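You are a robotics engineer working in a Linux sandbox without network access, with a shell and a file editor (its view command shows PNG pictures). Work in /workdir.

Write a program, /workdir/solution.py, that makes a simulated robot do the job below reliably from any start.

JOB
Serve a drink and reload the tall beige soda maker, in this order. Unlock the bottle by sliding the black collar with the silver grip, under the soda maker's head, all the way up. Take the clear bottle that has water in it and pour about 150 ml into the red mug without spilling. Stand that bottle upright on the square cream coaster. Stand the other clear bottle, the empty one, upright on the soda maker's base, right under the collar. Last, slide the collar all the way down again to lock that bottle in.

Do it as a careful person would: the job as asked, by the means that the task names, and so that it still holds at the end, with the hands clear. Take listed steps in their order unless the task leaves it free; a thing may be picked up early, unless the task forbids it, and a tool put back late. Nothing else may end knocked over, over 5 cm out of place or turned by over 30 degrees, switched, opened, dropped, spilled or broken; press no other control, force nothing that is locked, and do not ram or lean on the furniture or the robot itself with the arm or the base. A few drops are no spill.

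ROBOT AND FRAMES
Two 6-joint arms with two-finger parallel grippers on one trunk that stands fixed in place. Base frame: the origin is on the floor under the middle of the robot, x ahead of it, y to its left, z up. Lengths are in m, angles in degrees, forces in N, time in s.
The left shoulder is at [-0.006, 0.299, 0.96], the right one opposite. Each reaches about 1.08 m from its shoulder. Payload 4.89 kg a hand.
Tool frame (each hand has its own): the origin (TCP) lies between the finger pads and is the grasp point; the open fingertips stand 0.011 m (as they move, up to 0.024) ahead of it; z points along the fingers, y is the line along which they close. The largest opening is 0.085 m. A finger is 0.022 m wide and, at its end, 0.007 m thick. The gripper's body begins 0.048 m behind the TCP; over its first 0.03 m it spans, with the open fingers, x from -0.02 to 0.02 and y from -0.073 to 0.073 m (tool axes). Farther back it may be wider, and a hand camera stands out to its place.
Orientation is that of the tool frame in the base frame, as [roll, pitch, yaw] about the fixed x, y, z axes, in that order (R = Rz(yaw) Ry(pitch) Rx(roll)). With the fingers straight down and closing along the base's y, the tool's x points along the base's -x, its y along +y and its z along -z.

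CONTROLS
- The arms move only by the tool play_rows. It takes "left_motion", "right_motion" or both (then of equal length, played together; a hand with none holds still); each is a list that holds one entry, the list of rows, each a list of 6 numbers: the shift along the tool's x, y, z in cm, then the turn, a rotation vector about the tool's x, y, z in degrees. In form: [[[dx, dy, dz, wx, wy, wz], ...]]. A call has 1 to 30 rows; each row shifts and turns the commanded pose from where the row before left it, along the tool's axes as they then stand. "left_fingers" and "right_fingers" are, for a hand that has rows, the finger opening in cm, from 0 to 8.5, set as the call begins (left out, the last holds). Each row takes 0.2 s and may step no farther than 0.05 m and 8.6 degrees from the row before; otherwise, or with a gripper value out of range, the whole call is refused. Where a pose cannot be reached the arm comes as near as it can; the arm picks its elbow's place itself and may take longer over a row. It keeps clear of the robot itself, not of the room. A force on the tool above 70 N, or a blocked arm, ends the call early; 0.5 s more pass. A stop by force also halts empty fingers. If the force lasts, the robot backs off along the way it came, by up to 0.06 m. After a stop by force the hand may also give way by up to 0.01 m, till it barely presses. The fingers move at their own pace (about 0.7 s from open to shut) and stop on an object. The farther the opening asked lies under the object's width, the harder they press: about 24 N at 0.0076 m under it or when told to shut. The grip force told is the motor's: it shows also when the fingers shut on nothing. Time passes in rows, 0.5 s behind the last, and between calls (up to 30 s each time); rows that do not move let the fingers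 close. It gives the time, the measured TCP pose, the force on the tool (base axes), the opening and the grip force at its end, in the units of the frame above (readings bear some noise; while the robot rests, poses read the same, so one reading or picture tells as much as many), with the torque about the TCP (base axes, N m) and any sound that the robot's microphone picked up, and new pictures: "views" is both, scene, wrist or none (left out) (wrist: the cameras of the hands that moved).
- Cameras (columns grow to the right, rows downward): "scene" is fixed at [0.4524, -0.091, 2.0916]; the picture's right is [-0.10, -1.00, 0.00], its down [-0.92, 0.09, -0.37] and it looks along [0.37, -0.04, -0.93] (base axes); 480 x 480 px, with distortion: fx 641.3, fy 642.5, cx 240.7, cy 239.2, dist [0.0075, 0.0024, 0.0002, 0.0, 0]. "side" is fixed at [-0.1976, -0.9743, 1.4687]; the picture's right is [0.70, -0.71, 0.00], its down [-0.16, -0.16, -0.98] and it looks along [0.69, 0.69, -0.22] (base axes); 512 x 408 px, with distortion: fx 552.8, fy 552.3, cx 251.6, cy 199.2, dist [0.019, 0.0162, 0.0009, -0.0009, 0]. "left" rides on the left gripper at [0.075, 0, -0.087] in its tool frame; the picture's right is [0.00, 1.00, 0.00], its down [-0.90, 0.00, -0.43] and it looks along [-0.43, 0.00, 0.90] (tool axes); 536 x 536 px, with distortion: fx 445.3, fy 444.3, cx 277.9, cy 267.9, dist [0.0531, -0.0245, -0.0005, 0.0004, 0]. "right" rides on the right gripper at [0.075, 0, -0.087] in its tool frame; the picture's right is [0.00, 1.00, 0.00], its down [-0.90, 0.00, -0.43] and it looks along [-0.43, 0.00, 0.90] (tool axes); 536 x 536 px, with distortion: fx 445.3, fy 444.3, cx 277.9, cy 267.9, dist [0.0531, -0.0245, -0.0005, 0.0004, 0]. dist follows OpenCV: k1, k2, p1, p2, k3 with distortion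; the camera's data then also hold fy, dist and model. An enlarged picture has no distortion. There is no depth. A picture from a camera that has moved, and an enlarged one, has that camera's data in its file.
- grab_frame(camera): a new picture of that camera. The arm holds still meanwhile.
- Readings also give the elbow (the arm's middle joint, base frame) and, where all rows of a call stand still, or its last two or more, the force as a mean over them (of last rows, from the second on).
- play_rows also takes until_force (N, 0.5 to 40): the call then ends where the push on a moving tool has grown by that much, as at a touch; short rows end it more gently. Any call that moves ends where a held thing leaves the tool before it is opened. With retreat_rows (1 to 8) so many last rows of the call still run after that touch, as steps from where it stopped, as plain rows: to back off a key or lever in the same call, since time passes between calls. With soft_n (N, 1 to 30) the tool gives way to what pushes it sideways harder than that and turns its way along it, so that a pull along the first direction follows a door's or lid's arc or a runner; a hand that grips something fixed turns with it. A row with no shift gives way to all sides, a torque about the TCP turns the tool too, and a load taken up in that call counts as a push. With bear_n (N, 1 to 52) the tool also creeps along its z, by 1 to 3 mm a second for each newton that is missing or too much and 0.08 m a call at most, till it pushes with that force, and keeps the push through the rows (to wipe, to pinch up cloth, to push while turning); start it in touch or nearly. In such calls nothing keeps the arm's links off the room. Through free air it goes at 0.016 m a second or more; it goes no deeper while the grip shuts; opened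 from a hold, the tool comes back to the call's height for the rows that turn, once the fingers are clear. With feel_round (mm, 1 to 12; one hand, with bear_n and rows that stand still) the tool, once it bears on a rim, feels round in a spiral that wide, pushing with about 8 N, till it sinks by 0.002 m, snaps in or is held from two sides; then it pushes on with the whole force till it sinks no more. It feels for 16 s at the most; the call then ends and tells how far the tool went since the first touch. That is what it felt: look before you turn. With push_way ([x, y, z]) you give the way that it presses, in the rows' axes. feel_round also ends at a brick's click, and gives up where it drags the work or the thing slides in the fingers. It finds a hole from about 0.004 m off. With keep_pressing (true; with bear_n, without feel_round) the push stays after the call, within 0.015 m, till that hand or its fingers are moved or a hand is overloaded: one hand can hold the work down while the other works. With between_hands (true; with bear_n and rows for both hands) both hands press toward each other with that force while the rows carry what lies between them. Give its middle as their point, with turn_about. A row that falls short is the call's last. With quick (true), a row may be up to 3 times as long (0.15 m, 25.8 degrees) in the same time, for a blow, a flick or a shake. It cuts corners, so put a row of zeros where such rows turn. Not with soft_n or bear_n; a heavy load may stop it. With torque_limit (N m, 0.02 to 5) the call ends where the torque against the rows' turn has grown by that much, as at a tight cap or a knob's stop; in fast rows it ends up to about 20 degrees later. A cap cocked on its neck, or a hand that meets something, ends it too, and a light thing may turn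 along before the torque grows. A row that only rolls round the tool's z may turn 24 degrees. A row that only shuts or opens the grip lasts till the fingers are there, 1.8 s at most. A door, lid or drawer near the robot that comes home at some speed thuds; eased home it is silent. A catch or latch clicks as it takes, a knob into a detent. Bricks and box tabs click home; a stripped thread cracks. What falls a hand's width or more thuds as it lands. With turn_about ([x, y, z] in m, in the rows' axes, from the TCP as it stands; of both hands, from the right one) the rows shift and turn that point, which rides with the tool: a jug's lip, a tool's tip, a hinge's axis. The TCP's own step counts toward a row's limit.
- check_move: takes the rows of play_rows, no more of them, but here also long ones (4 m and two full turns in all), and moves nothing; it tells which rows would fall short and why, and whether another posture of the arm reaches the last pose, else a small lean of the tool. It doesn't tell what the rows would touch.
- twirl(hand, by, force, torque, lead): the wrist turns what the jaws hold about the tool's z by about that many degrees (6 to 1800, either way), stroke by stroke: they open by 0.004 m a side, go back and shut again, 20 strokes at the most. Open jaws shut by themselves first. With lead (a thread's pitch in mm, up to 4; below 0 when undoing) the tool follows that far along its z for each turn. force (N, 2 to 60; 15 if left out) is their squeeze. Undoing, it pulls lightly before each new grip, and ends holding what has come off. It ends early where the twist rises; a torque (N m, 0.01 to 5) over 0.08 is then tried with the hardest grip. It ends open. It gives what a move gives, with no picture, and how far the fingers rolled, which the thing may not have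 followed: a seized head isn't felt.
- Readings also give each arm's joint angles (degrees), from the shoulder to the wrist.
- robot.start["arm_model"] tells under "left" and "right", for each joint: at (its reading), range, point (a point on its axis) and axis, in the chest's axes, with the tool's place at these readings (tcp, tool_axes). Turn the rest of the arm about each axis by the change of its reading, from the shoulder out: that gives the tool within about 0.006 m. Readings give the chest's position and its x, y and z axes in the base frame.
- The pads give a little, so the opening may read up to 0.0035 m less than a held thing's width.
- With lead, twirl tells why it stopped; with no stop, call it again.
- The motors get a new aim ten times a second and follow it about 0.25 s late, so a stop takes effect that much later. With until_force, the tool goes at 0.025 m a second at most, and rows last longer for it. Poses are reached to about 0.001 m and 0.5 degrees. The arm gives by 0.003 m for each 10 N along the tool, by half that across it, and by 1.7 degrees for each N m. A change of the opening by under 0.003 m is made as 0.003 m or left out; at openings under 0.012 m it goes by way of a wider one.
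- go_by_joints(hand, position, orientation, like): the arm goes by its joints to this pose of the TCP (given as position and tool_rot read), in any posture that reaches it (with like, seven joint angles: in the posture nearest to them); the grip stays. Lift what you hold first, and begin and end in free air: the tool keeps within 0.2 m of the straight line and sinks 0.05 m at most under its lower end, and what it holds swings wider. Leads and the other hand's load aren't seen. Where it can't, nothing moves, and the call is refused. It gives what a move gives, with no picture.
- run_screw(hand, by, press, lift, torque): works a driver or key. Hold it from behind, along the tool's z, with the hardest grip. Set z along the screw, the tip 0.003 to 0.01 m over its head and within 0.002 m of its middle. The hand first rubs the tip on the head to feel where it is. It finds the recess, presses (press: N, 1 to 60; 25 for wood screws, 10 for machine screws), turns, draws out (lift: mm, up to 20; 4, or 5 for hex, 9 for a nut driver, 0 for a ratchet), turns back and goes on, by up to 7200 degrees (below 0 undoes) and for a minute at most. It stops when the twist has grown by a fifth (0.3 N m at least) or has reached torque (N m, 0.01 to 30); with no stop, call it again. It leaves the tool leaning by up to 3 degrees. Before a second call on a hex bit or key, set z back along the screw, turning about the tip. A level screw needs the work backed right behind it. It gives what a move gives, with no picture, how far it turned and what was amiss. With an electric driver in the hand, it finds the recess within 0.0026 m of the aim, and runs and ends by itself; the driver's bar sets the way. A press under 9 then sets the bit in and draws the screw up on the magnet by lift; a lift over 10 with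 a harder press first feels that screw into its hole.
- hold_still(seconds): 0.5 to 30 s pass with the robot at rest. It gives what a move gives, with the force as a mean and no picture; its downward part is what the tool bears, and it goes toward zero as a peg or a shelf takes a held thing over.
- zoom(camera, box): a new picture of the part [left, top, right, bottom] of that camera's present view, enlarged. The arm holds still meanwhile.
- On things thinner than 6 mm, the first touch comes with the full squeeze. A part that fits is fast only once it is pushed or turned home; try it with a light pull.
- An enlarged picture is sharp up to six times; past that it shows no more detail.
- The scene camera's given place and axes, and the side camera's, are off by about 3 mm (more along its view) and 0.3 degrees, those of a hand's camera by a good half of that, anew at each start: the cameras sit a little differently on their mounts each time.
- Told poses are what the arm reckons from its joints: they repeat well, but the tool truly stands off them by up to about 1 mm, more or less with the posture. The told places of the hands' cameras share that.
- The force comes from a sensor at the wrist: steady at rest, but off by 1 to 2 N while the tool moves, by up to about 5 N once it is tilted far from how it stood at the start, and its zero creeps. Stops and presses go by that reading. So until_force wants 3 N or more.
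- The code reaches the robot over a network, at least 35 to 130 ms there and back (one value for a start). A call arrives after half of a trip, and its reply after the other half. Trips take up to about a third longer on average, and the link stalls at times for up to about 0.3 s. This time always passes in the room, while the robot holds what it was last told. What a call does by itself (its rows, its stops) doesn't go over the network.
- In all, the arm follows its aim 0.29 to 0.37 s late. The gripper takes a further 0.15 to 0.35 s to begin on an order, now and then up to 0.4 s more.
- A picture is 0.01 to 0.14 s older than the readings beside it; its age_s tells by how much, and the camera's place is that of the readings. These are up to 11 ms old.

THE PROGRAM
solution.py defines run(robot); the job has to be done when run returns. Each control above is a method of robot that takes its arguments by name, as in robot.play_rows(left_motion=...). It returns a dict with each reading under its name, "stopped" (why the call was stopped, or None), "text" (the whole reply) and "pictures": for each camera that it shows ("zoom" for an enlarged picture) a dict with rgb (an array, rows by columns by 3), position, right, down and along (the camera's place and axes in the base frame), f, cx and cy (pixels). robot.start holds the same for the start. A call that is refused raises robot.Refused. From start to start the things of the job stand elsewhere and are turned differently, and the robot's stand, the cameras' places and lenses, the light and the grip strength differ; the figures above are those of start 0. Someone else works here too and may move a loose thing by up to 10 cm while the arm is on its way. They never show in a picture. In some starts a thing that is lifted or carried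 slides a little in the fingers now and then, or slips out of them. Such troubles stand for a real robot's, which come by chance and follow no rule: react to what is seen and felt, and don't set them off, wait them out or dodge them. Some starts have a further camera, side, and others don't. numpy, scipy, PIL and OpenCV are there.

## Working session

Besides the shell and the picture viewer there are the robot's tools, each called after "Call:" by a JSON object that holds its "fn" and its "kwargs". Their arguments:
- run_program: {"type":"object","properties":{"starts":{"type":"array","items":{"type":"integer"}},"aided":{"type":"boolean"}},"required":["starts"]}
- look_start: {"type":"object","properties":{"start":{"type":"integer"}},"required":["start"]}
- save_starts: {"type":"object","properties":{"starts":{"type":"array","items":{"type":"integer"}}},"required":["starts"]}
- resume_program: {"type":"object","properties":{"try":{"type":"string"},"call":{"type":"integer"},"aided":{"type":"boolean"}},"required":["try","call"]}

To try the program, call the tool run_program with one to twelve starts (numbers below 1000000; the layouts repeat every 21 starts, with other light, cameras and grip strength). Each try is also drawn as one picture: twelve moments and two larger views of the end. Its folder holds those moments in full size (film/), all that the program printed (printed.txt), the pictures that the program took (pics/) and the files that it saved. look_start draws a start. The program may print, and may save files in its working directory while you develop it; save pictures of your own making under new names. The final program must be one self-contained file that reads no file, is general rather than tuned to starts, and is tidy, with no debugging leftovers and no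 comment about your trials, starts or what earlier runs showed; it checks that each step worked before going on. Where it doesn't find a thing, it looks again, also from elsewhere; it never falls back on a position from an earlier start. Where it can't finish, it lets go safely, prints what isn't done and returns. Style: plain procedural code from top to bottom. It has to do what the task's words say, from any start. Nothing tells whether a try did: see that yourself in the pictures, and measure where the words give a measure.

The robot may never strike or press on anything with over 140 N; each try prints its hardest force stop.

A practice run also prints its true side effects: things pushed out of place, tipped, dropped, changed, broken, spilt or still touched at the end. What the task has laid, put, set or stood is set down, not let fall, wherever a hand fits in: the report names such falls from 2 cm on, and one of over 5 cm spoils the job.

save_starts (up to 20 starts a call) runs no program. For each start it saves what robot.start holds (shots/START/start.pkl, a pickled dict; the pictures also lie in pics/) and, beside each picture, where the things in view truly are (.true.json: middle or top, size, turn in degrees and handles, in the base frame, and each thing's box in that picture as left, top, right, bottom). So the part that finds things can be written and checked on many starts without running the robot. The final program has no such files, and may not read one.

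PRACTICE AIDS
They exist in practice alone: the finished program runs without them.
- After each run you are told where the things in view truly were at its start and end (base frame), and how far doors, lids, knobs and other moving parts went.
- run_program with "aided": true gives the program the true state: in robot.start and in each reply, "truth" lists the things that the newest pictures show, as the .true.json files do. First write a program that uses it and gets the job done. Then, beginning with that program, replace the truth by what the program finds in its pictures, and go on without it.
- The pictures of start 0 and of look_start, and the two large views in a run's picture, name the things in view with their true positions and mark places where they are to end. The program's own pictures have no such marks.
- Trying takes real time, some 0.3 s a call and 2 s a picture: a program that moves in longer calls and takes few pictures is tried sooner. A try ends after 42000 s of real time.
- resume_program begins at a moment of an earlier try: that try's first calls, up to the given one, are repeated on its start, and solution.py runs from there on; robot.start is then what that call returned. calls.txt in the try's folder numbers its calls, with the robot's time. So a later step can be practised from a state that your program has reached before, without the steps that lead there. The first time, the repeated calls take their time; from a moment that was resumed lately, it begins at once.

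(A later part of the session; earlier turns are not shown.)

```bash
cd /workdir/dev; sed -n 1,340p p3.py
```

```text
# ---------------------------------------------------------------- moving

def command(job, control, **arguments):
    """Call one of the robot's controls and note the readings."""
    reply = getattr(job['robot'], control)(**arguments)
    for hand in OTHER:
        if hand + '_position' in reply:
            axes = Rotation.from_euler('xyz', reply[hand + '_tool_rot'], degrees=True).as_matrix()
            job['pose'][hand] = (np.array(reply[hand + '_position']), axes)
            job['opening'][hand] = reply[hand + '_grip_width']
    dbg_reply(job, control, arguments, reply)  #DBG
    return reply


def slipped(job):
    """Whether the fingers have closed farther than the held bottle allows where it was gripped."""
    return job['opening'][job['working']] < 2 * np.interp(grip_height(job['hold']), *PROFILE) - 0.0055


def play(job, hand, poses, **options):
    """One row for each pose; a held bottle has to stay in the fingers."""
    rows = [[*(100 * a[1].T @ (b[0] - a[0])), *Rotation.from_matrix(a[1].T @ b[1]).as_rotvec(degrees=True)]
            for a, b in zip([job['pose'][hand]] + poses, poses)]
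    reply = command(job, 'play_rows', **{hand + '_motion': [np.array(rows).tolist()]}, **options)
    if job['held'] and slipped(job):
        raise RuntimeError(f'the {job["held"]} bottle slipped')
    return reply


def move(job, hand, pose, step=0.04, **options):
    """Go straight to a pose, easing in and out, by at most about that step a row."""
    start = job['pose'][hand]
    count = min(30, steps_between(start, pose, step / 1.5, 5) + 1)
    shares = np.arange(1, count + 1) / count
    return play(job, hand, list(zip(*between(start, pose, shares ** 2 * (3 - 2 * shares)))), **options)


def reach(job, hand, pose, step=0.04, **options):
    """Move, and make sure that the hand got there."""
    for _ in range(2):
        stopped = move(job, hand, pose, step, **options)['stopped']
        if stopped:
            raise RuntimeError(f'the {hand} hand was {stopped}')
        if steps_between(job['pose'][hand], pose, 0.003, 1.5) == 1:
            return
    job['shunned'].append(job['goal'])
    raise RuntimeError(f'the {hand} hand fell short of its pose')


def creep(job, hand, pose):
    """Go slowly where it is tight; a touch ends the move."""
    reach(job, hand, pose, 0.015, until_force=6)


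def fingers(job, hand, opening):
    for _ in range(2):
        reply = command(job, 'play_rows', **{hand + '_motion': [[[0] * 6] * 3], hand + '_fingers': 100 * opening})
        if not reply['stopped']:
            break
    return job['opening'][hand]


def force_up(reply, hand):
    return reply.get(hand + '_mean force', reply[hand + '_contact_force'])[2]


def take_posture(job, arm):
    """Swing a free hand to its resting pose, with the wrist joint over or under the tool."""
    if job['wrist'].get(arm[0]) == arm[1]:
        return
    place, axes = resting(arm)
    like = [15, -5, 0, 60, -65, -90, 0] if arm[1] == OVER else [15, -10, 0, 70, 85, 90, 0]
    with warnings.catch_warnings(action='ignore'):
        orientation = Rotation.from_matrix(axes).as_euler('xyz', degrees=True)
    command(job, 'go_by_joints', hand=arm[0], position=place.tolist(), orientation=orientation.tolist(), like=like)
    if steps_between(job['pose'][arm[0]], (place, axes), 0.01, 3) > 1:
        raise RuntimeError(f'the {arm[0]} hand did not reach its resting pose')
    job['wrist'][arm[0]] = arm[1]


def follow_route(job, hand, goal, go=reach):
    """Go to a pose by a way that is clear; False if there is none."""
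    hold = job['hold'] if job['held'] and hand == job['working'] else None
    boxes = obstacles(job, hand, other=(arm_of(job, OTHER[hand]), job['pose'][OTHER[hand]]))
    way = route(arm_of(job, hand), job['pose'][hand], goal, boxes, hold, job['opening'][hand])
    for pose in way or []:
        go(job, hand, pose)
    return way is not None


def rest(job, hand):
    if not follow_route(job, hand, resting(arm_of(job, hand))):
        raise RuntimeError(f'the {hand} hand has no clear way back')


def park(job):
    """Take the working hand out of the way."""
    if job['working']:
        rest(job, job['working'])
        job['working'] = None


def travel(job, arm, goal):
    """Put this arm to work and bring it to a pose; False if it has no clear way there."""
    if any(steps_between(goal, pose, 0.01, 3) == 1 for pose in job['shunned']):
        return False
    if job['working'] and arm_of(job, job['working']) != arm:
        park(job)
    take_posture(job, arm)
    job['working'], job['goal'] = arm[0], goal
    return follow_route(job, arm[0], goal)


# ---------------------------------------------------------------- looking

TILES = grid(np.arange(0.67, 1.1, 0.1), np.arange(-0.65, 0.26, 0.1), [COUNTER])
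THINGS = ('maker', 'mug', 'coaster', 'full', 'empty')
VIEWPOINTS = [(0, 0, 0), (0.11, 0.2, -0.03), (0.09, 0, -0.1)]


def pictures_of(job, target, offset=(0, 0, 0), cameras=('left', 'right', 'scene')):
    """Turn the free hands' cameras on a target and take pictures."""
    for hand in OTHER:
        if hand != job['working'] and hand in cameras and target is not None:
            pose = watching(arm_of(job, hand), target, offset)
            if steps_between(job['pose'][hand], pose, 0.01, 8) > 1:
                follow_route(job, hand, pose, move)
    job['pictures'] = [prepare(job, command(job, 'grab_frame', camera=camera)['pictures'][camera])
                       for camera in cameras]
    return job['pictures']


def note_place(job, name, pictures, tiles, strictness=1.0):
    """Look for a thing in pictures and note where it stands; False if it doesn't show."""
    score, place, axes = search(job, name, pictures, tiles)
    moved = np.linalg.norm(place - job.get(name, np.inf)) > 0.015
    dbg_found(job, name, pictures, score, place, axes, strictness, moved)  #DBG
    if score < max(strictness, 1.5 * moved) * ENOUGH[name]:
        return False
    model = model_of(job, name)
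    sightings = sightings_in(pictures, model, refine(pictures, model, place, axes), axes)
    if not sightings:
        return False
    known = job['sightings'].get(name)
    if known and agree(known, sightings):
        sightings = known | sightings
    elif name == 'mug':
        job['handle'] = handle_heading(pictures, place)
    job[name], job['sightings'][name] = np.r_[fused(sightings)[0], place[2]], sightings
    dbg_place(job, name, place, len(sightings), strictness)  #DBG
    return True


def look_around(job, name, target, areas):
    """Look for a thing on these sets of tiles, from one viewpoint after another; whether it showed."""
    views = (pictures_of(job, target, offset) for offset in VIEWPOINTS)
    found = any(note_place(job, name, pictures, tiles) for pictures in views for tiles in areas)
    for hand in OTHER.keys() - {job['working']}:
        rest(job, hand)
    return found


def draw_back(job, hand):
    """Take a hand up and to its own side, where it hides less."""
    for shift in np.array([(-0.08, 0.14, 0.1), (-0.14, 0.07, 0.15), (-0.14, 0, 0.1), (0, 0.14, 0.15), (-0.1, 0, 0)]):
        if follow_route(job, hand, shifted(job['pose'][hand], shift * [1, 1 if hand == 'left' else -1, 1])):
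            return


def find(job, name):
    """Look for a thing around its last place; then with the hand drawn back, all over and from elsewhere."""
    target, areas = np.array([0.85, -0.1, COUNTER]), [TILES]
    if name in job:
        target, areas = job[name] + (0.2 if name == 'maker' else 0.05) * UP, [job[name] + square(0.1, 0.1), TILES]
        if note_place(job, name, pictures_of(job, target), areas[0]):
            return
    if job['working']:
        draw_back(job, job['working'])
    if not look_around(job, name, target, areas):
        raise RuntimeError(f'the {name}{" bottle" * (name in ("full", "empty"))} was not found')


def as_planned(job, name):
    """Find a thing again, and any other that shows; whether all are still in their places, and the hand too."""
    places = {thing: job[thing] for thing in THINGS if thing != job['held']}
    hand, pose = job['working'], job['pose'][job['working']]
    find(job, name)
    for thing in places.keys() - {name}:
        note_place(job, thing, job['pictures'], places[thing] + square(0.1, 0.1), strictness=2.0)
    return (all(np.linalg.norm(job[thing] - place) < 0.012 for thing, place in places.items())
            and (steps_between(job['pose'][hand], pose, 0.01, 3) == 1 or follow_route(job, hand, pose)))


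def survey(job):
    """Find everything on the counter."""
    for hand in OTHER:
        take_posture(job, (hand, UNDER))
    beside = {'press': TILES[TILES[:, 0] > 0.9], 'jug': TILES[(TILES[:, 0] < 0.9) & (TILES[:, 1] < -0.4)]}
    areas = dict.fromkeys(('maker', 'mug', 'coaster', 'empty'), TILES) | beside
    pictures = pictures_of(job, None)
    for name in [name for name, tiles in areas.items() if not note_place(job, name, pictures, tiles)]:
        if name in beside:
            look_around(job, name, beside[name].mean(0), [beside[name]])
        else:
            find(job, name)
    job['full'], job['sightings']['full'] = uses_of(job, 'empty')[0], job['sightings']['maker']


def sees_water(job):
    """Whether the full bottle is in a sound grip, with the hand's camera looking down on the water."""
    return job['held'] == 'full' and job['grip'] is not None and job['wrist'][job['working']] == OVER


def water_seen(job, least, most):
    """The millilitres in the gripped bottle, by the camera of the hand that grips it; None if they don't show."""
    for _ in range(3):
        picture, = pictures_of(job, None, cameras=[job['working']])
        score, volume = water_in(picture, *held_pose(job), least, most)
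        print('   water %.0f score %.2f' % (volume, score), '#%d' % DBG['n'])  #DBG
        if score > 0.14:
            return volume
    return None


def note_water(job, volume):
    """What the bottle now lacks has gone into the mug."""
    if volume is not None:
        job['poured'] += job['water'] - volume
        job['water'] = volume


def note_slide(job, slide):
    foot, axes = job['hold']
    job['hold'] = (foot - slide * axes[:, 2], axes)


def check_hold(job):
    """Note how far the bottle has slid down in the fingers, by its water level or else by its outline."""
    volume = water_seen(job, job['water'] - 270, job['water'] + 30) if sees_water(job) else None
    if volume is not None:
        slide = (job['water'] - volume) / ML_PER_M
        note_slide(job, slide)
    else:
        slide = slide_seen(job, pictures_of(job, held_pose(job)[0] + 0.1 * UP, cameras=OTHER))
        note_slide(job, slide if slide > 0.007 else 0.0)
    dbg_hold(job, slide)  #DBG


# ---------------------------------------------------------------- the collar

def collar_height(job, pictures):
    """How far the collar is raised."""
    lifts = np.arange(-0.01, COLLAR_TRAVEL + 0.01, 0.0005)
    shifts = grid([0.0], np.arange(-0.002, 0.0021, 0.001), lifts)
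    fit = sum(match(picture, [(COLLAR, DARK, [])], job['maker'], shifts, 0.0015)
              / np.linalg.norm(picture['position'] - job['maker']) for picture in pictures)
    return shifts[fit.argmax(), 2]


def hold_maker_down(job, hand):
    """Press on the maker's base so that it can't tip; whether the hand got there."""
    take_posture(job, (hand, UNDER))
    fingers(job, hand, 0.0)
    other = (arm_of(job, OTHER[hand]), job['pose'][OTHER[hand]])
    for _, (back, over) in steadying_choices(job, hand, other)[:4]:
        if follow_route(job, hand, back):
            reach(job, hand, over, 0.01)
            r = \
            play(job, hand, [job['pose'][hand]] * 8, bear_n=22, push_way=(over[1].T @ -UP).tolist(),
                 keep_pressing=True)
            print('   steady', hand, (1000 * (job['pose'][hand][0] - over[0])).round(1), r[hand + '_contact_force'])  #DBG
            return True
    return False


def push_collar(job, hand, travel_left, free, limit):
    """Slide the pinched grip by so much and on to its stop, then take the strain off."""
    sign, end = np.sign(travel_left), shifted(job['pose'][hand], travel_left * UP)
    dbg_collar(job, hand, end, free)  #DBG
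    push = abs(force_up(move(job, hand, end, 0.004, until_force=limit), hand) - free)
    job['drag'] = max(job['drag'], push)
    dbg_collar(job, hand, end, free)  #DBG
    for _ in range(8):
        short = sign * (end[0] - job['pose'][hand][0])[2] + 0.002
        if short < 0.0005 or push > min(job['drag'] + 5, limit):
            break
        step = sign * min(short + 0.001, 0.004) * UP
        push = abs(force_up(move(job, hand, shifted(job['pose'][hand], step)), hand) - free)
        dbg_collar(job, hand, end, free)  #DBG
    for _ in range(4):
        push = force_up(command(job, 'hold_still', seconds=0.5), hand) - free
        if abs(push) < 4:
            break
        move(job, hand, shifted(job['pose'][hand], (0.0002 if sign > 0 else 0.0004) * push * UP))
        dbg_collar(job, hand, end, free)  #DBG


def slide_collar(job, raised):
    """Pinch the silver grip and slide the collar to that end of its travel."""
    for _ in range(5):
        for _, arm, heading, pitch, roll in collar_choices(job, raised)[:8]:
            if travel(job, arm, collar_way(job, heading, pitch, roll, raised)[0]):
                break
        else:
            raise RuntimeError('no clear way to the collar')
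        hand, helper = arm[0], OTHER[arm[0]]
        print('collar', arm, heading, pitch, roll)  #DBG
        if not as_planned(job, 'maker'):
            continue
        way, seen = collar_way(job, heading, pitch, roll, raised), collar_height(job, job['pictures'])
        fingers(job, hand, 0.022)
        reach(job, hand, way[0])
        if move(job, hand, way[1], 0.015, until_force=4)['stopped']:
            reach(job, hand, shifted(job['pose'][hand], -0.004 * ahead(heading)))
        steady = not raised or hold_maker_down(job, helper)
        free = force_up(command(job, 'hold_still', seconds=0.5), hand)
        if 0.005 < fingers(job, hand, 0.004) < 0.015:
            push_collar(job, hand, raised - job['raised'], free, 40 if steady else 17)
        fingers(job, hand, 0.022)
        if raised:
            reach(job, helper, shifted(job['pose'][helper], 0.02 * UP), 0.01)
            rest(job, helper)
            fingers(job, helper, OPEN)
        creep(job, hand, shifted(job['pose'][hand], -0.06 * ahead(heading)))
        pictures = pictures_of(job, job['maker'] + 0.2 * UP, cameras=OTHER)
        height = np.clip(job['raised'] + collar_height(job, pictures) - seen, 0, COLLAR_TRAVEL)
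        print('   collar height %.1f seen %.1f %.1f' % (1000 * height, 1000 * seen, 1000 * collar_height(job, pictures)), dbg_truth(job, 'collar'))  #DBG
        job['raised'] = raised if abs(height - raised) < 0.004 else height
        note_place(job, 'maker', pictures, [job['maker']])
        if job['raised'] == raised:
            return
    raise RuntimeError('the collar did not slide to its end')


# ---------------------------------------------------------------- the bottles

def approach(job, name, uses):
    """Bring an open hand before a bottle, for a grip that suits its uses: (grip, heading, spot)."""
```

```bash
cd /workdir/dev; sed -n 341,700p p3.py; cat dbg.py; cat t36.py
```

```text
    for _, grip, spot in taking_plans(job, name, uses)[:4]:
        _, arm, hold = GRIPS[grip]
        for _, heading in standing_choices(job, name, job[name], arm, hold)[:2]:
            if job['opening'][arm[0]] < OPEN - 0.002:
                fingers(job, arm[0], OPEN)
            if travel(job, arm, grasp_way(job[name], heading, hold)[0]):
                return grip, heading, spot
    raise RuntimeError(f'no clear way to the {name} bottle')


def lift(job, foot, heading):
    clear, lifted = setting_way(job, foot, heading, job['hold'])
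    reach(job, job['working'], lifted, 0.006)
    creep(job, job['working'], clear)
    check_hold(job)


def take(job, name, uses):
    """Take up a bottle; the spot to stand it on first if this grip doesn't serve, else None."""
    for _ in range(6):
        grip, heading, spot = approach(job, name, uses)
        _, (hand, _), hold = GRIPS[grip]
        print('take', name, GRIPS[grip][1], grip % 7, heading, spot)  #DBG
        if not as_planned(job, name):
            continue
        back, grasp = grasp_way(job[name], heading, hold)
        reach(job, hand, back)
        creep(job, hand, grasp)
        if abs(fingers(job, hand, 0.0) - 2 * np.interp(grip_height(hold), *PROFILE)) < 0.0055:
            job['held'], job['grip'], job['hold'] = name, grip, hold
            volume = water_seen(job, 150, 660) if sees_water(job) else job['water']
            if volume is not None:
                job['water'] = volume
                lift(job, job[name], heading)
                return spot
            job['held'] = None
        fingers(job, hand, OPEN)
        reach(job, hand, back, 0.015)
    raise RuntimeError(f'the {name} bottle could not be gripped')


def lower(job, foot, heading):
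    """Lower the held bottle till it stands, which also tells how far it has slid."""
    hand, stop = job['working'], np.inf
    lowest = hand_for(job['hold'], foot - 0.02 * UP, turn(UP, heading))
    for _ in range(4):
        count = min(30, steps_between(job['pose'][hand], lowest, 0.001, 1))
        poses = zip(*between(job['pose'][hand], lowest, np.arange(1, count + 1) / count))
        reply = play(job, hand, list(poses), until_force=3.5)
        height = (held_pose(job)[0] - foot)[2]
        print('   touch', (reply['stopped'] or '')[:18], 'foot %.1f' % (1000 * height), reply[hand + '_contact_force'])  #DBG
        if reply['stopped'] and (height < 0.005 or stop - height < 0.002):
            return note_slide(job, height)
        stop = height
    raise RuntimeError(f'the {job["held"]} bottle found no ground')


def let_go(job, foot, heading):
    hand = job['working']
    job['released'] = job['pose'][hand]
    fingers(job, hand, OPEN)
    job[job['held']], job['sightings'][job['held']], job['held'] = foot, {}, None
    reach(job, hand, shifted(job['pose'][hand], -STAND_OFF * ahead(heading)), 0.015)


def stand(job, base, spot=None):
    """Stand the held bottle on the coaster or the maker, or on a spot; the heading, or None if it didn't."""
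    name, hand = job['held'], job['working']
    for _ in range(5):
        foot = uses_of(job, name)[-1] if base else spot
        for _, heading in standing_choices(job, name, foot, arm_of(job, hand), job['hold'])[:4]:
            if travel(job, arm_of(job, hand), setting_way(job, foot, heading, job['hold'])[0]):
                break
        else:
            return None
        print('stand', name, base, heading)  #DBG
        if as_planned(job, base or 'maker'):
            break
    else:
        return None
    if job['grip'] is not None:
        check_hold(job)
    foot = uses_of(job, name)[-1] if base else spot
    for pose in setting_way(job, foot, heading, job['hold']):
        creep(job, hand, pose)
    lower(job, foot, heading)
    if sees_water(job):
        note_water(job, water_seen(job, job['water'] - 50, job['water'] + 130))
        job['served'] = job['served'] and job['poured'] > SERVING - 20
        print('   POURED by touch %.0f' % job['poured'])  #DBG
        if base and not job['served']:
            return lift(job, foot, heading)
    let_go(job, foot, heading)
    find(job, name)
    return heading


def stand_anywhere(job):
    if all(stand(job, None, spot) is None for spot in free_spots(job, job['held'])):
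        raise RuntimeError(f'no room to set the {job["held"]} bottle down')


def fetch(job, name, uses):
    """Get a bottle into a hand that can serve its next use, if need be by way of a spot on the counter."""
    for _ in range(4):
        if job['held']:
            plans = grip_plans(job, name, uses, np.where(np.arange(len(GRIPS)) == job['grip'], 0, np.inf))
            spot = plans[0][2] if plans else None
        else:
            spot = take(job, name, uses)
        if spot is None:
            return
        if stand(job, None, spot) is None:
            stand_anywhere(job)
    raise RuntimeError(f'no grip on the {name} bottle serves')


def make_room(job):
    """Stand the empty bottle aside if the full one on the coaster would shut it in."""
    spot = spot_aside(job)
    if spot is not None:
        fetch(job, 'empty', [spot])
        if stand(job, None, spot) is None:
            stand_anywhere(job)


def deliver(job, name, base):
    """Stand a bottle on its base once the drink is served; the hand's heading there."""
    for _ in range(4):
        serve(job)
        fetch(job, name, uses_of(job, name))
        heading = stand(job, base)
        if heading is None and job['served']:
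            stand_anywhere(job)
        elif heading is not None and np.linalg.norm(job[name] - uses_of(job, name)[-1]) < 0.015:
            return heading
    raise RuntimeError(f'the {name} bottle does not stand on the {base}')


def neck_offset(job):
    """The shift that brings the empty bottle right under the collar, from close-ups of both."""
    sides, offsets = [], []
    collar_sides = [(COLLAR + job['raised'] * UP, DARK, [HEAD, rings((0.021, 0.0), (0.021, 0.5))])]
    middle = job['maker'] + 0.24 * UP
    for hand, picture in zip(OTHER, pictures_of(job, middle, cameras=OTHER)):
        u, v = project(picture, middle)
        half = 0.1 * picture['f'] / np.linalg.norm(middle - picture['position'])
        box = [int(u - half), int(v - half), int(u + half), int(v + half)]
        close = prepare(job, command(job, 'zoom', camera=hand, box=box)['pictures']['zoom'])
        side = ahead(heading_of(middle - close['position']) + 90)
        shifts = np.outer(np.arange(-0.012, 0.0121, 0.0003), side)
        collar, neck = (place + shifts[match(close, model, place, shifts, 0.001, marks=200).argmax()]
                        for model, place in ((collar_sides, job['maker']), (BOTTLE, job['empty'])))
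        sides.append(side[:2])
        offsets.append(side @ (collar - neck))
    return np.r_[np.linalg.solve(sides, offsets), 0.0]


def reload(job):
    """Stand the empty bottle on the maker, and shift it till it is right under the collar."""
    heading = deliver(job, 'empty', 'maker')
    arm = arm_of(job, job['working'])
    for tries_left in (2, 1, 0):
        park(job)
        offset = neck_offset(job)
        print('   neck offset', (offset * 1000).round(1), 'true', dbg_truth(job, 'offset'))  #DBG
        if np.linalg.norm(offset) < (0.0035 if tries_left else 0.006):
            return
        grasp, foot = job['released'], uses_of(job, 'empty')[0]
        if not tries_left or not travel(job, arm, shifted(grasp, -STAND_OFF * ahead(heading))):
            break
        creep(job, arm[0], grasp)
        fingers(job, arm[0], 0.0)
        job['held'] = 'empty'
        reach(job, arm[0], shifted(grasp, 0.005 * UP), 0.004)
        reach(job, arm[0], shifted(grasp, 0.005 * UP + offset), 0.004)
        lower(job, np.r_[held_pose(job)[0][:2], foot[2]], heading)
        let_go(job, foot, heading)
    raise RuntimeError('the empty bottle does not stand right under the collar')


# ---------------------------------------------------------------- pouring

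def tip(job, heading, side, wanted):
    """Tip the bottle till about so much has run out, as felt by its weight, and right it again; that amount.

    Water only runs well while some of it, the lag, stands above the lip.
    """
    hand = job['working']

    def tilt_through(tilts):
        reply = play(job, hand, pouring_way(job, heading, side, job['hold'], tilts))
        if reply['stopped']:
            raise RuntimeError(f'the pouring was {reply["stopped"]}')
        return reply  #DBG

    def weigh():
        reply = command(job, 'hold_still', seconds=0.5)
        return reply['t'], -force_up(reply, hand) / 0.00981

    brink, tilt = tilt_that_keeps(job['water']) - 4, min(tilt_that_keeps(job['water'] - wanted - job['lag']), 96)
    tilt_through(brink * (1 - np.cos(np.linspace(0, np.pi, 25)[1:])) / 2)
    r = \
    tilt_through(np.linspace(brink, tilt, int((tilt - brink) / 1.5) + 2)[1:])
    print('   tilt %.1f -> %.1f wanted %.0f' % (brink + 4, tilt, wanted), r['t'], -force_up(r, hand) / 0.00981)  #DBG
    log = [weigh()]
    for _ in range(9):
        log.append(weigh())
        first, rate = ((a[1] - b[1]) / (b[0] - a[0]) for a, b in (log[:2], log[-2:]))
        missing = wanted - (1.7 * first + log[0][1] - log[-1][1] + 0.8 * rate)
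        if missing < max(0.8 * rate, 2):
            time.sleep(float(np.clip(missing / max(rate, 2), 0, 1)))
            break
    else:
        job['lag'] += min(missing, 30)
    print('   log', [(round(t - r['t'], 2), round(w, 1)) for t, w in log], 'missing %.0f' % missing)  #DBG
    tilt_through(np.r_[np.linspace(tilt, brink, 6)[1:], brink * (1 - np.sin(np.linspace(0, np.pi / 2, 25)[1:]) ** 1.5)])
    return wanted - missing


def serve(job):
    """Pour a serving into the mug, most of it at once, and check it by the water left in the bottle."""
    checked = False
    for _ in range(10):
        if job['served']:
            return
        fetch(job, 'full', uses_of(job, 'full'))
        arm = arm_of(job, job['working'])
        for _, heading, side in pouring_choices(job, arm, job['hold'])[:4]:
            if travel(job, arm, pouring_way(job, heading, side, job['hold'], [0])[0]):
                break
        else:
            stand_anywhere(job)
            continue
        print('pour', heading, side)  #DBG
        if not as_planned(job, 'mug'):
            continue
        if not checked:
            check_hold(job)
        checked = True
        reach(job, arm[0], pouring_way(job, heading, side, job['hold'], [0])[0])
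        missing = SERVING - job['poured']
        felt = tip(job, heading, side, missing - (5 if missing < 70 else 30))
        note_water(job, job['water'] - felt)
        note_water(job, water_seen(job, job['water'] - 120, job['water'] + felt + 10))
        job['served'] = job['poured'] > SERVING - 9
        print('   POURED %.0f felt %.0f' % (job['poured'], felt))  #DBG
    raise RuntimeError('the mug did not get its serving')


# ---------------------------------------------------------------- the job

def set_down(job):
    """Set down a bottle that may have slipped: to its neck, onto the counter or out of the fingers."""
    command(job, 'hold_still', seconds=1.0)
    name, width = job['held'], job['opening'][job['working']]
    if slipped(job):
        note_slide(job, np.interp(width, [0.036, 0.08], [0.208, 0.158]) - grip_height(job['hold']))
        job['grip'] = None
    foot, axes = held_pose(job)
    ground, heading = ground_under(job, foot), heading_of(axes[:, 0])
    level = np.linalg.norm((ground - job['maker'])[:2]) < 0.02 or room_at(job, name, ground[None])[0] > 0.04
    print('   !! set down', width, (foot - ground).round(3), level)  #DBG
    if width > 0.025:
        if not level or foot[2] > ground[2] + 0.03:
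            return stand_anywhere(job)
        lower(job, ground, heading)
    let_go(job, ground, heading)
    find(job, name)


def recover(job):
    """After a mishap: set down what is held, or let go of what is pinched, and take the hands away."""
    hand = job['working']
    if job['held']:
        set_down(job)
    elif hand:
        fingers(job, hand, min(job['opening'][hand] + 0.012, OPEN))
        place, axes = job['pose'][hand]
        move(job, hand, (place - 0.06 * ahead(heading_of(axes[:, 2])), axes), 0.015, until_force=6)
    park(job)
    for hand in job['wrist']:
        rest(job, hand)


def succeeds(job, step, *arguments):
    try:
        step(job, *arguments)
        return True
    except (RuntimeError, job['robot'].Refused) as trouble:
        print(f'Trouble: {trouble}.')
        return False


def attempt(job, step, arguments):
    """Do a step, afresh if it goes wrong; whether it is done."""
    for _ in range(4):
        if succeeds(job, step, *arguments):
            return True
        if not any(succeeds(job, recover) for _ in range(3)):
            break
    return False


def run(robot):
    job = {'robot': robot, 'pose': {}, 'opening': {}, 'wrist': {}, 'sightings': {}, 'shunned': [], 'goal': None,
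           'working': None, 'held': None, 'hold': None, 'grip': None, 'raised': 0.0, 'drag': 0.0,
           'lag': 75.0, 'water': 0.0, 'poured': 0.0, 'served': False}
    steps = [('find the things', survey),
             ('unlock the bottle', slide_collar, COLLAR_TRAVEL),
             ('make room', make_room),
             ('pour the drink', serve),
             ('stand the bottle on the coaster', deliver, 'full', 'coaster'),
             ('stand the empty bottle under the collar', reload),
             ('lock it in', slide_collar, 0.0),
             ('clear the hands', park)]
    for number, (_, step, *arguments) in enumerate(steps):
        if not attempt(job, step, arguments):
            print('Not done: ' + '; '.join(step[0] for step in steps[number:]) + '.')
            dbg_end(job)  #DBG
            return
    print(f'Done: about {job["poured"]:.0f} ml served, and the soda maker is reloaded.')
    dbg_end(job)  #DBG


import pickle, builtins
def print(*a):
    text = ' '.join(str(x) for x in a)
    open('log.txt', 'a').write(text + '\n')
    if text.startswith(('Done', 'Trouble', 'Not done', 'calls', '   !!')): builtins.print(text)
DBG = {'truth': {}, 'calls': [], 'looks': [], 'n': 0}
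def dbg_reply(job, control, arguments, reply):
    DBG['n'] += 1
    DBG['calls'].append((control, arguments, {k: v for k, v in reply.items() if k != 'pictures'}))
    if control in ('grab_frame', 'zoom'):
        p = list(reply['pictures'].values())[0]
        DBG['looks'].append((DBG['n'], arguments['camera'], {k: (dict(v) if isinstance(v, dict) else v) for k, v in job.items() if k not in ('robot', 'pictures')}, reply.get('truth')))
    T = DBG['truth']
    for t in reply.get('truth') or []:
        name = t['name']
        if name == 'soda bottle':
            c = np.array(t['centre'])
            if 'full' not in T and abs(t['foot_top_z'][0] - 0.92) < 0.003: name = 'full'
            elif 'empty' not in T and abs(t['foot_top_z'][0] - 0.9) < 0.003: name = 'empty'
            elif job['held']:
                o = 'empty' if job['held'] == 'full' else 'full'
                name = job['held'] if np.linalg.norm(c - held_pose(job)[0] - 0.11 * held_pose(job)[1][:, 2]) < 0.075 else o
            else:
                name = min(('full', 'empty'), key=lambda k: np.linalg.norm(c[:2] - (job[k][:2] if k in job else np.array(T[k]['centre'][:2]) if k in T else 9)))
        old = T.get(name)
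        T[name] = t
        if old and not job['held'] and name in ('full', 'empty') and old.get('_free', True) or old and name in ('mug', 'transfer coaster', 'soda maker', 'milk jug', 'citrus press'):
            a, b = (np.array(x.get('centre', x.get('top'))) for x in (old, t))
            if np.linalg.norm(a - b) > 0.004: print('   !! MOVED', name, a, b, old.get('yaw'), t.get('yaw'), 'call', DBG['n'])
        t['_free'] = not job['held']
    if reply.get('stopped') and 'as much as was asked' not in reply['stopped']: print('   !!', '   call', DBG['n'], 'stopped:', reply['stopped'])
    for k, v in reply.items():
        if 'sound' in k or 'heard' in k: print('   call', DBG['n'], k, v)
def dbg_truth(job, name):
    T = DBG['truth']
    try:
        if name == 'mug':
            return np.r_[T['mug']['centre'][:2], 0.9] - 0.02 * ahead(T['mug']['yaw'])
        if name == 'coaster': return np.r_[T['transfer coaster']['centre'][:2], 0.9]
        if name == 'maker': return np.r_[T['bottle collar']['centre'][:2], 0.9] + [0.017, 0, 0]
        if name == 'collar': return round(46 - 1000 * T['bottle collar']['now'], 1)
        if name == 'offset': return ((dbg_truth(job, 'maker') - dbg_truth(job, 'empty'))[:2] * 1000).round(1)
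        return np.r_[T[name]['centre'][:2], T[name]['foot_top_z'][0]]
    except KeyError:
        return None
def dbg_found(job, name, pictures, score, place, axes, strict, moved):
    DBG['last'] = '%-7s #%d score %.2f [%s]' % (name, DBG['n'], score, ' '.join('%.2f' % match(p, model_of(job, name), place, np.zeros((1, 3)), 0.005, axes)[0] for p in pictures))
    DBG['before'] = job.get(name)
    if score < max(1, 1.5 * moved) * ENOUGH[name] and strict == 1: print('   NOT FOUND', DBG['last'], place.round(3), dbg_truth(job, name))
def dbg_place(job, name, place, n, strict):
    t = dbg_truth(job, name)
    e = (job[name][:2].round(3),) if t is None else ('err', ((place - t)[:2] * 1000).round(1), 'kept', ((job[name] - t)[:2] * 1000).round(1))
    h = ('handle', job['handle'], DBG['truth'].get('mug', {}).get('yaw')) if name == 'mug' else ()
    jump = DBG['before'] is not None and np.linalg.norm(DBG['before'] - job[name]) > 0.012
    if jump: print('   !! JUMP', DBG['last'], DBG['before'].round(3), job[name].round(3), *e)
    elif strict == 1 or (t is not None and np.linalg.norm((job[name] - t)[:2]) > 0.006): print('  ', DBG['last'], 'n', n, *e, *h, '' if strict == 1 else 'ASIDE')
def dbg_hold(job, slide):
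    t = DBG['truth'].get(job['held']); foot, axes = held_pose(job); e = ''
    if t: e = 'left', (axes.T @ (np.array(t['centre']) - foot - 0.1115 * axes[:, 2]) * 1000).round(1).tolist(), 'tilt', t['tilt']
    print('   hold #%d slide %.1f height %.0f' % (DBG['n'], 1000 * slide, 1000 * grip_height(job['hold'])), 'w', job['opening'][job['working']], *e)
def dbg_collar(job, hand, end, free):
    r = DBG['calls'][-1][2]
    print('   collar z %.1f F %.1f' % (1000 * (job['pose'][hand][0][2] - end[0][2]), force_up(r, hand) - free), r[hand + '_contact_force'][:2], r[hand + '_grip_width'], 'other', r[OTHER[hand] + '_contact_force'])
def dbg_end(job):
    print('calls', DBG['n'], 'looks', len(DBG['looks']), 't', [c[2]['t'] for c in DBG['calls'] if 't' in c[2]][-1], 'cpu %.0f' % time.process_time())
    pickle.dump(DBG, open('dbg.pkl', 'wb'))
from rp import *
def h_old(job,ps):
    return collar_height(job,ps)
def h_new(job,ps,kind):
    lifts=np.arange(-0.006,COLLAR_TRAVEL+0.0061,0.001);fit=[]
    for lift in lifts:
        m=[(COLLAR+lift*UP,DARK,[HEAD])]
        if kind==2: m=[(COLLAR+lift*UP,DARK+[((-0.5,-0.5,-0.5),0.005)],[HEAD])]
        fit.append(sum(match(p,m,job['maker'],square(0.003,0.001),0.0015).max()/np.linalg.norm(p['position']-job['maker']) for p in ps))
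    return lifts[np.argmax(fit)]
R=[];ims=[]
for d in sorted(glob.glob('/workdir/runs/01[678]_*')+glob.glob('/workdir/runs/022*'))[int(sys.argv[1])::2]:
    run=d.split('/')[-1]
    try: L,D=looks(run)
    except Exception: continue
    T=open(d+'/log.txt').read();k=0
    for m in re.finditer(r'collar height .* (\S+)\n(?:.*maker +#(\d+))',T):
        n=int(m.group(2));true=float(m.group(1));k+=1
        if k>3 or n-1 not in L: continue
        job=L[n][2];ps=[pic(L,n-1),pic(L,n)]
        R.append([true]+[1000*x-true for x in (h_old(job,ps),h_new(job,ps,1),h_new(job,ps,2))])
    k=0
    for m in re.finditer(r'collar \(.*\n +maker +#(\d+)',T):
        n=int(m.group(1));k+=1
        if k>3: continue
        job=L[n][2];ps=[pic(L,n-2),pic(L,n-1),pic(L,n)]
        true=[46-1000*t['now'] for q in (n-2,n-1,n) for t in L[q][3] if t['name']=='bottle collar'][0]
        R.append([true]+[1000*x-true for x in (h_old(job,ps),h_new(job,ps,1),h_new(job,ps,2))])
        if max(map(abs,R[-1][1:]))>5: print(run,n,np.round(R[-1],1))
R=np.array(R)
for up in (0,1):
    A=R[(R[:,0]>20)==up][:,1:];print(up,len(A),'mean',A.mean(0),'sd',A.std(0),'max',abs(A).max(0))
```

```bash
cd /workdir; for d in runs/022_* runs/018_*; do echo $d; grep -B1 "collar height" $d/log.txt | grep -v '^--' | cut -c1-120 | head -8; done
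```

```text
runs/022_start100
   collar z -0.2 F -4.8 [-2.7, -2.6] 0.0096 other [1.9, -2.3, 22.2]
   collar height 44.5 seen 1.0 45.5 45.9
   collar z 0.8 F 1.4 [5.5, -6.5] 0.0096 other [-2.2, 0.4, 0.0]
   collar height 2.0 seen 44.0 0.0 0.0
runs/022_start105
   collar z 0.3 F -2.7 [5.7, 1.2] 0.0096 other [0.8, -1.1, 21.3]
   collar height 44.0 seen 1.0 45.0 45.9
   collar z 0.6 F 3.0 [2.9, 0.7] 0.0096 other [1.8, -2.9, 0.8]
   collar height 1.5 seen 45.5 1.0 0.0
runs/022_start106
   collar z -0.2 F -0.8 [2.3, -2.9] 0.01 other [-2.8, -1.2, 21.5]
   collar height 44.0 seen 0.0 44.0 46.0
   collar z 0.3 F 0.8 [-2.4, -1.9] 0.01 other [2.6, -2.1, -1.8]
   collar height 0.0 seen 46.5 0.5 0.0
runs/022_start109
   collar z 0.1 F -1.5 [-4.1, 0.2] 0.01 other [-2.7, 2.8, -1.8]
   collar height 45.5 seen -1.5 44.0 46.0
   collar z 0.3 F 3.1 [-1.3, 6.0] 0.01 other [-1.5, 0.3, -1.4]
   collar height 0.0 seen 55.5 1.5 0.0
runs/022_start118
   collar z 0.1 F -6.5 [-3.4, 3.0] 0.0099 other [-1.3, -0.9, 21.7]
   collar height 43.5 seen 0.0 43.5 45.9
   collar z 0.8 F 2.8 [-1.5, 3.2] 0.0099 other [-0.6, -0.4, 0.9]
   collar height 1.5 seen 46.0 1.5 0.0
runs/022_start17
   collar z 0.0 F -4.8 [1.7, 2.6] 0.0096 other [-0.1, -1.6, 21.8]
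   collar height 44.0 seen -1.5 42.5 45.9
   collar z 0.2 F 2.5 [2.1, -1.2] 0.01 other [0.4, -1.5, -1.0]
   collar height 21.0 seen 28.0 3.0 0.0
   maker   #200 score 1.45 [0.52 0.30 0.52] n 5 err [-3.8  0.3] kept [-0.3  0.7] 
   collar height 21.0 seen 3.0 3.0 0.0
   maker   #214 score 1.45 [0.54 0.29 0.47] n 6 err [-1.8  0.4] kept [-1.8  0.4] 
   collar height 21.5 seen 3.0 3.5 0.0
runs/018_start100
runs/018_start102
   collar z 0.3 F -6.1 [-1.3, 1.7] 0.0099 other [-0.3, -1.2, 21.4]
   collar height 45.0 seen 3.0 48.0 46.0
   collar z 0.1 F 3.4 [1.6, 1.3] 0.0095 other [-0.5, -1.5, -1.4]
   collar height 1.0 seen 44.5 -0.5 0.0
runs/018_start105
runs/018_start118
runs/018_start12
   collar z 0.1 F -3.8 [-0.1, -4.6] 0.01 other [0.0, 0.5, 21.8]
   collar height 46.0 seen 1.5 48.5 45.9
   collar z 0.5 F 2.7 [-4.8, -6.9] 0.01 other [1.4, -0.8, -0.2]
   collar height 1.0 seen 47.0 2.0 0.0
runs/018_start17
```

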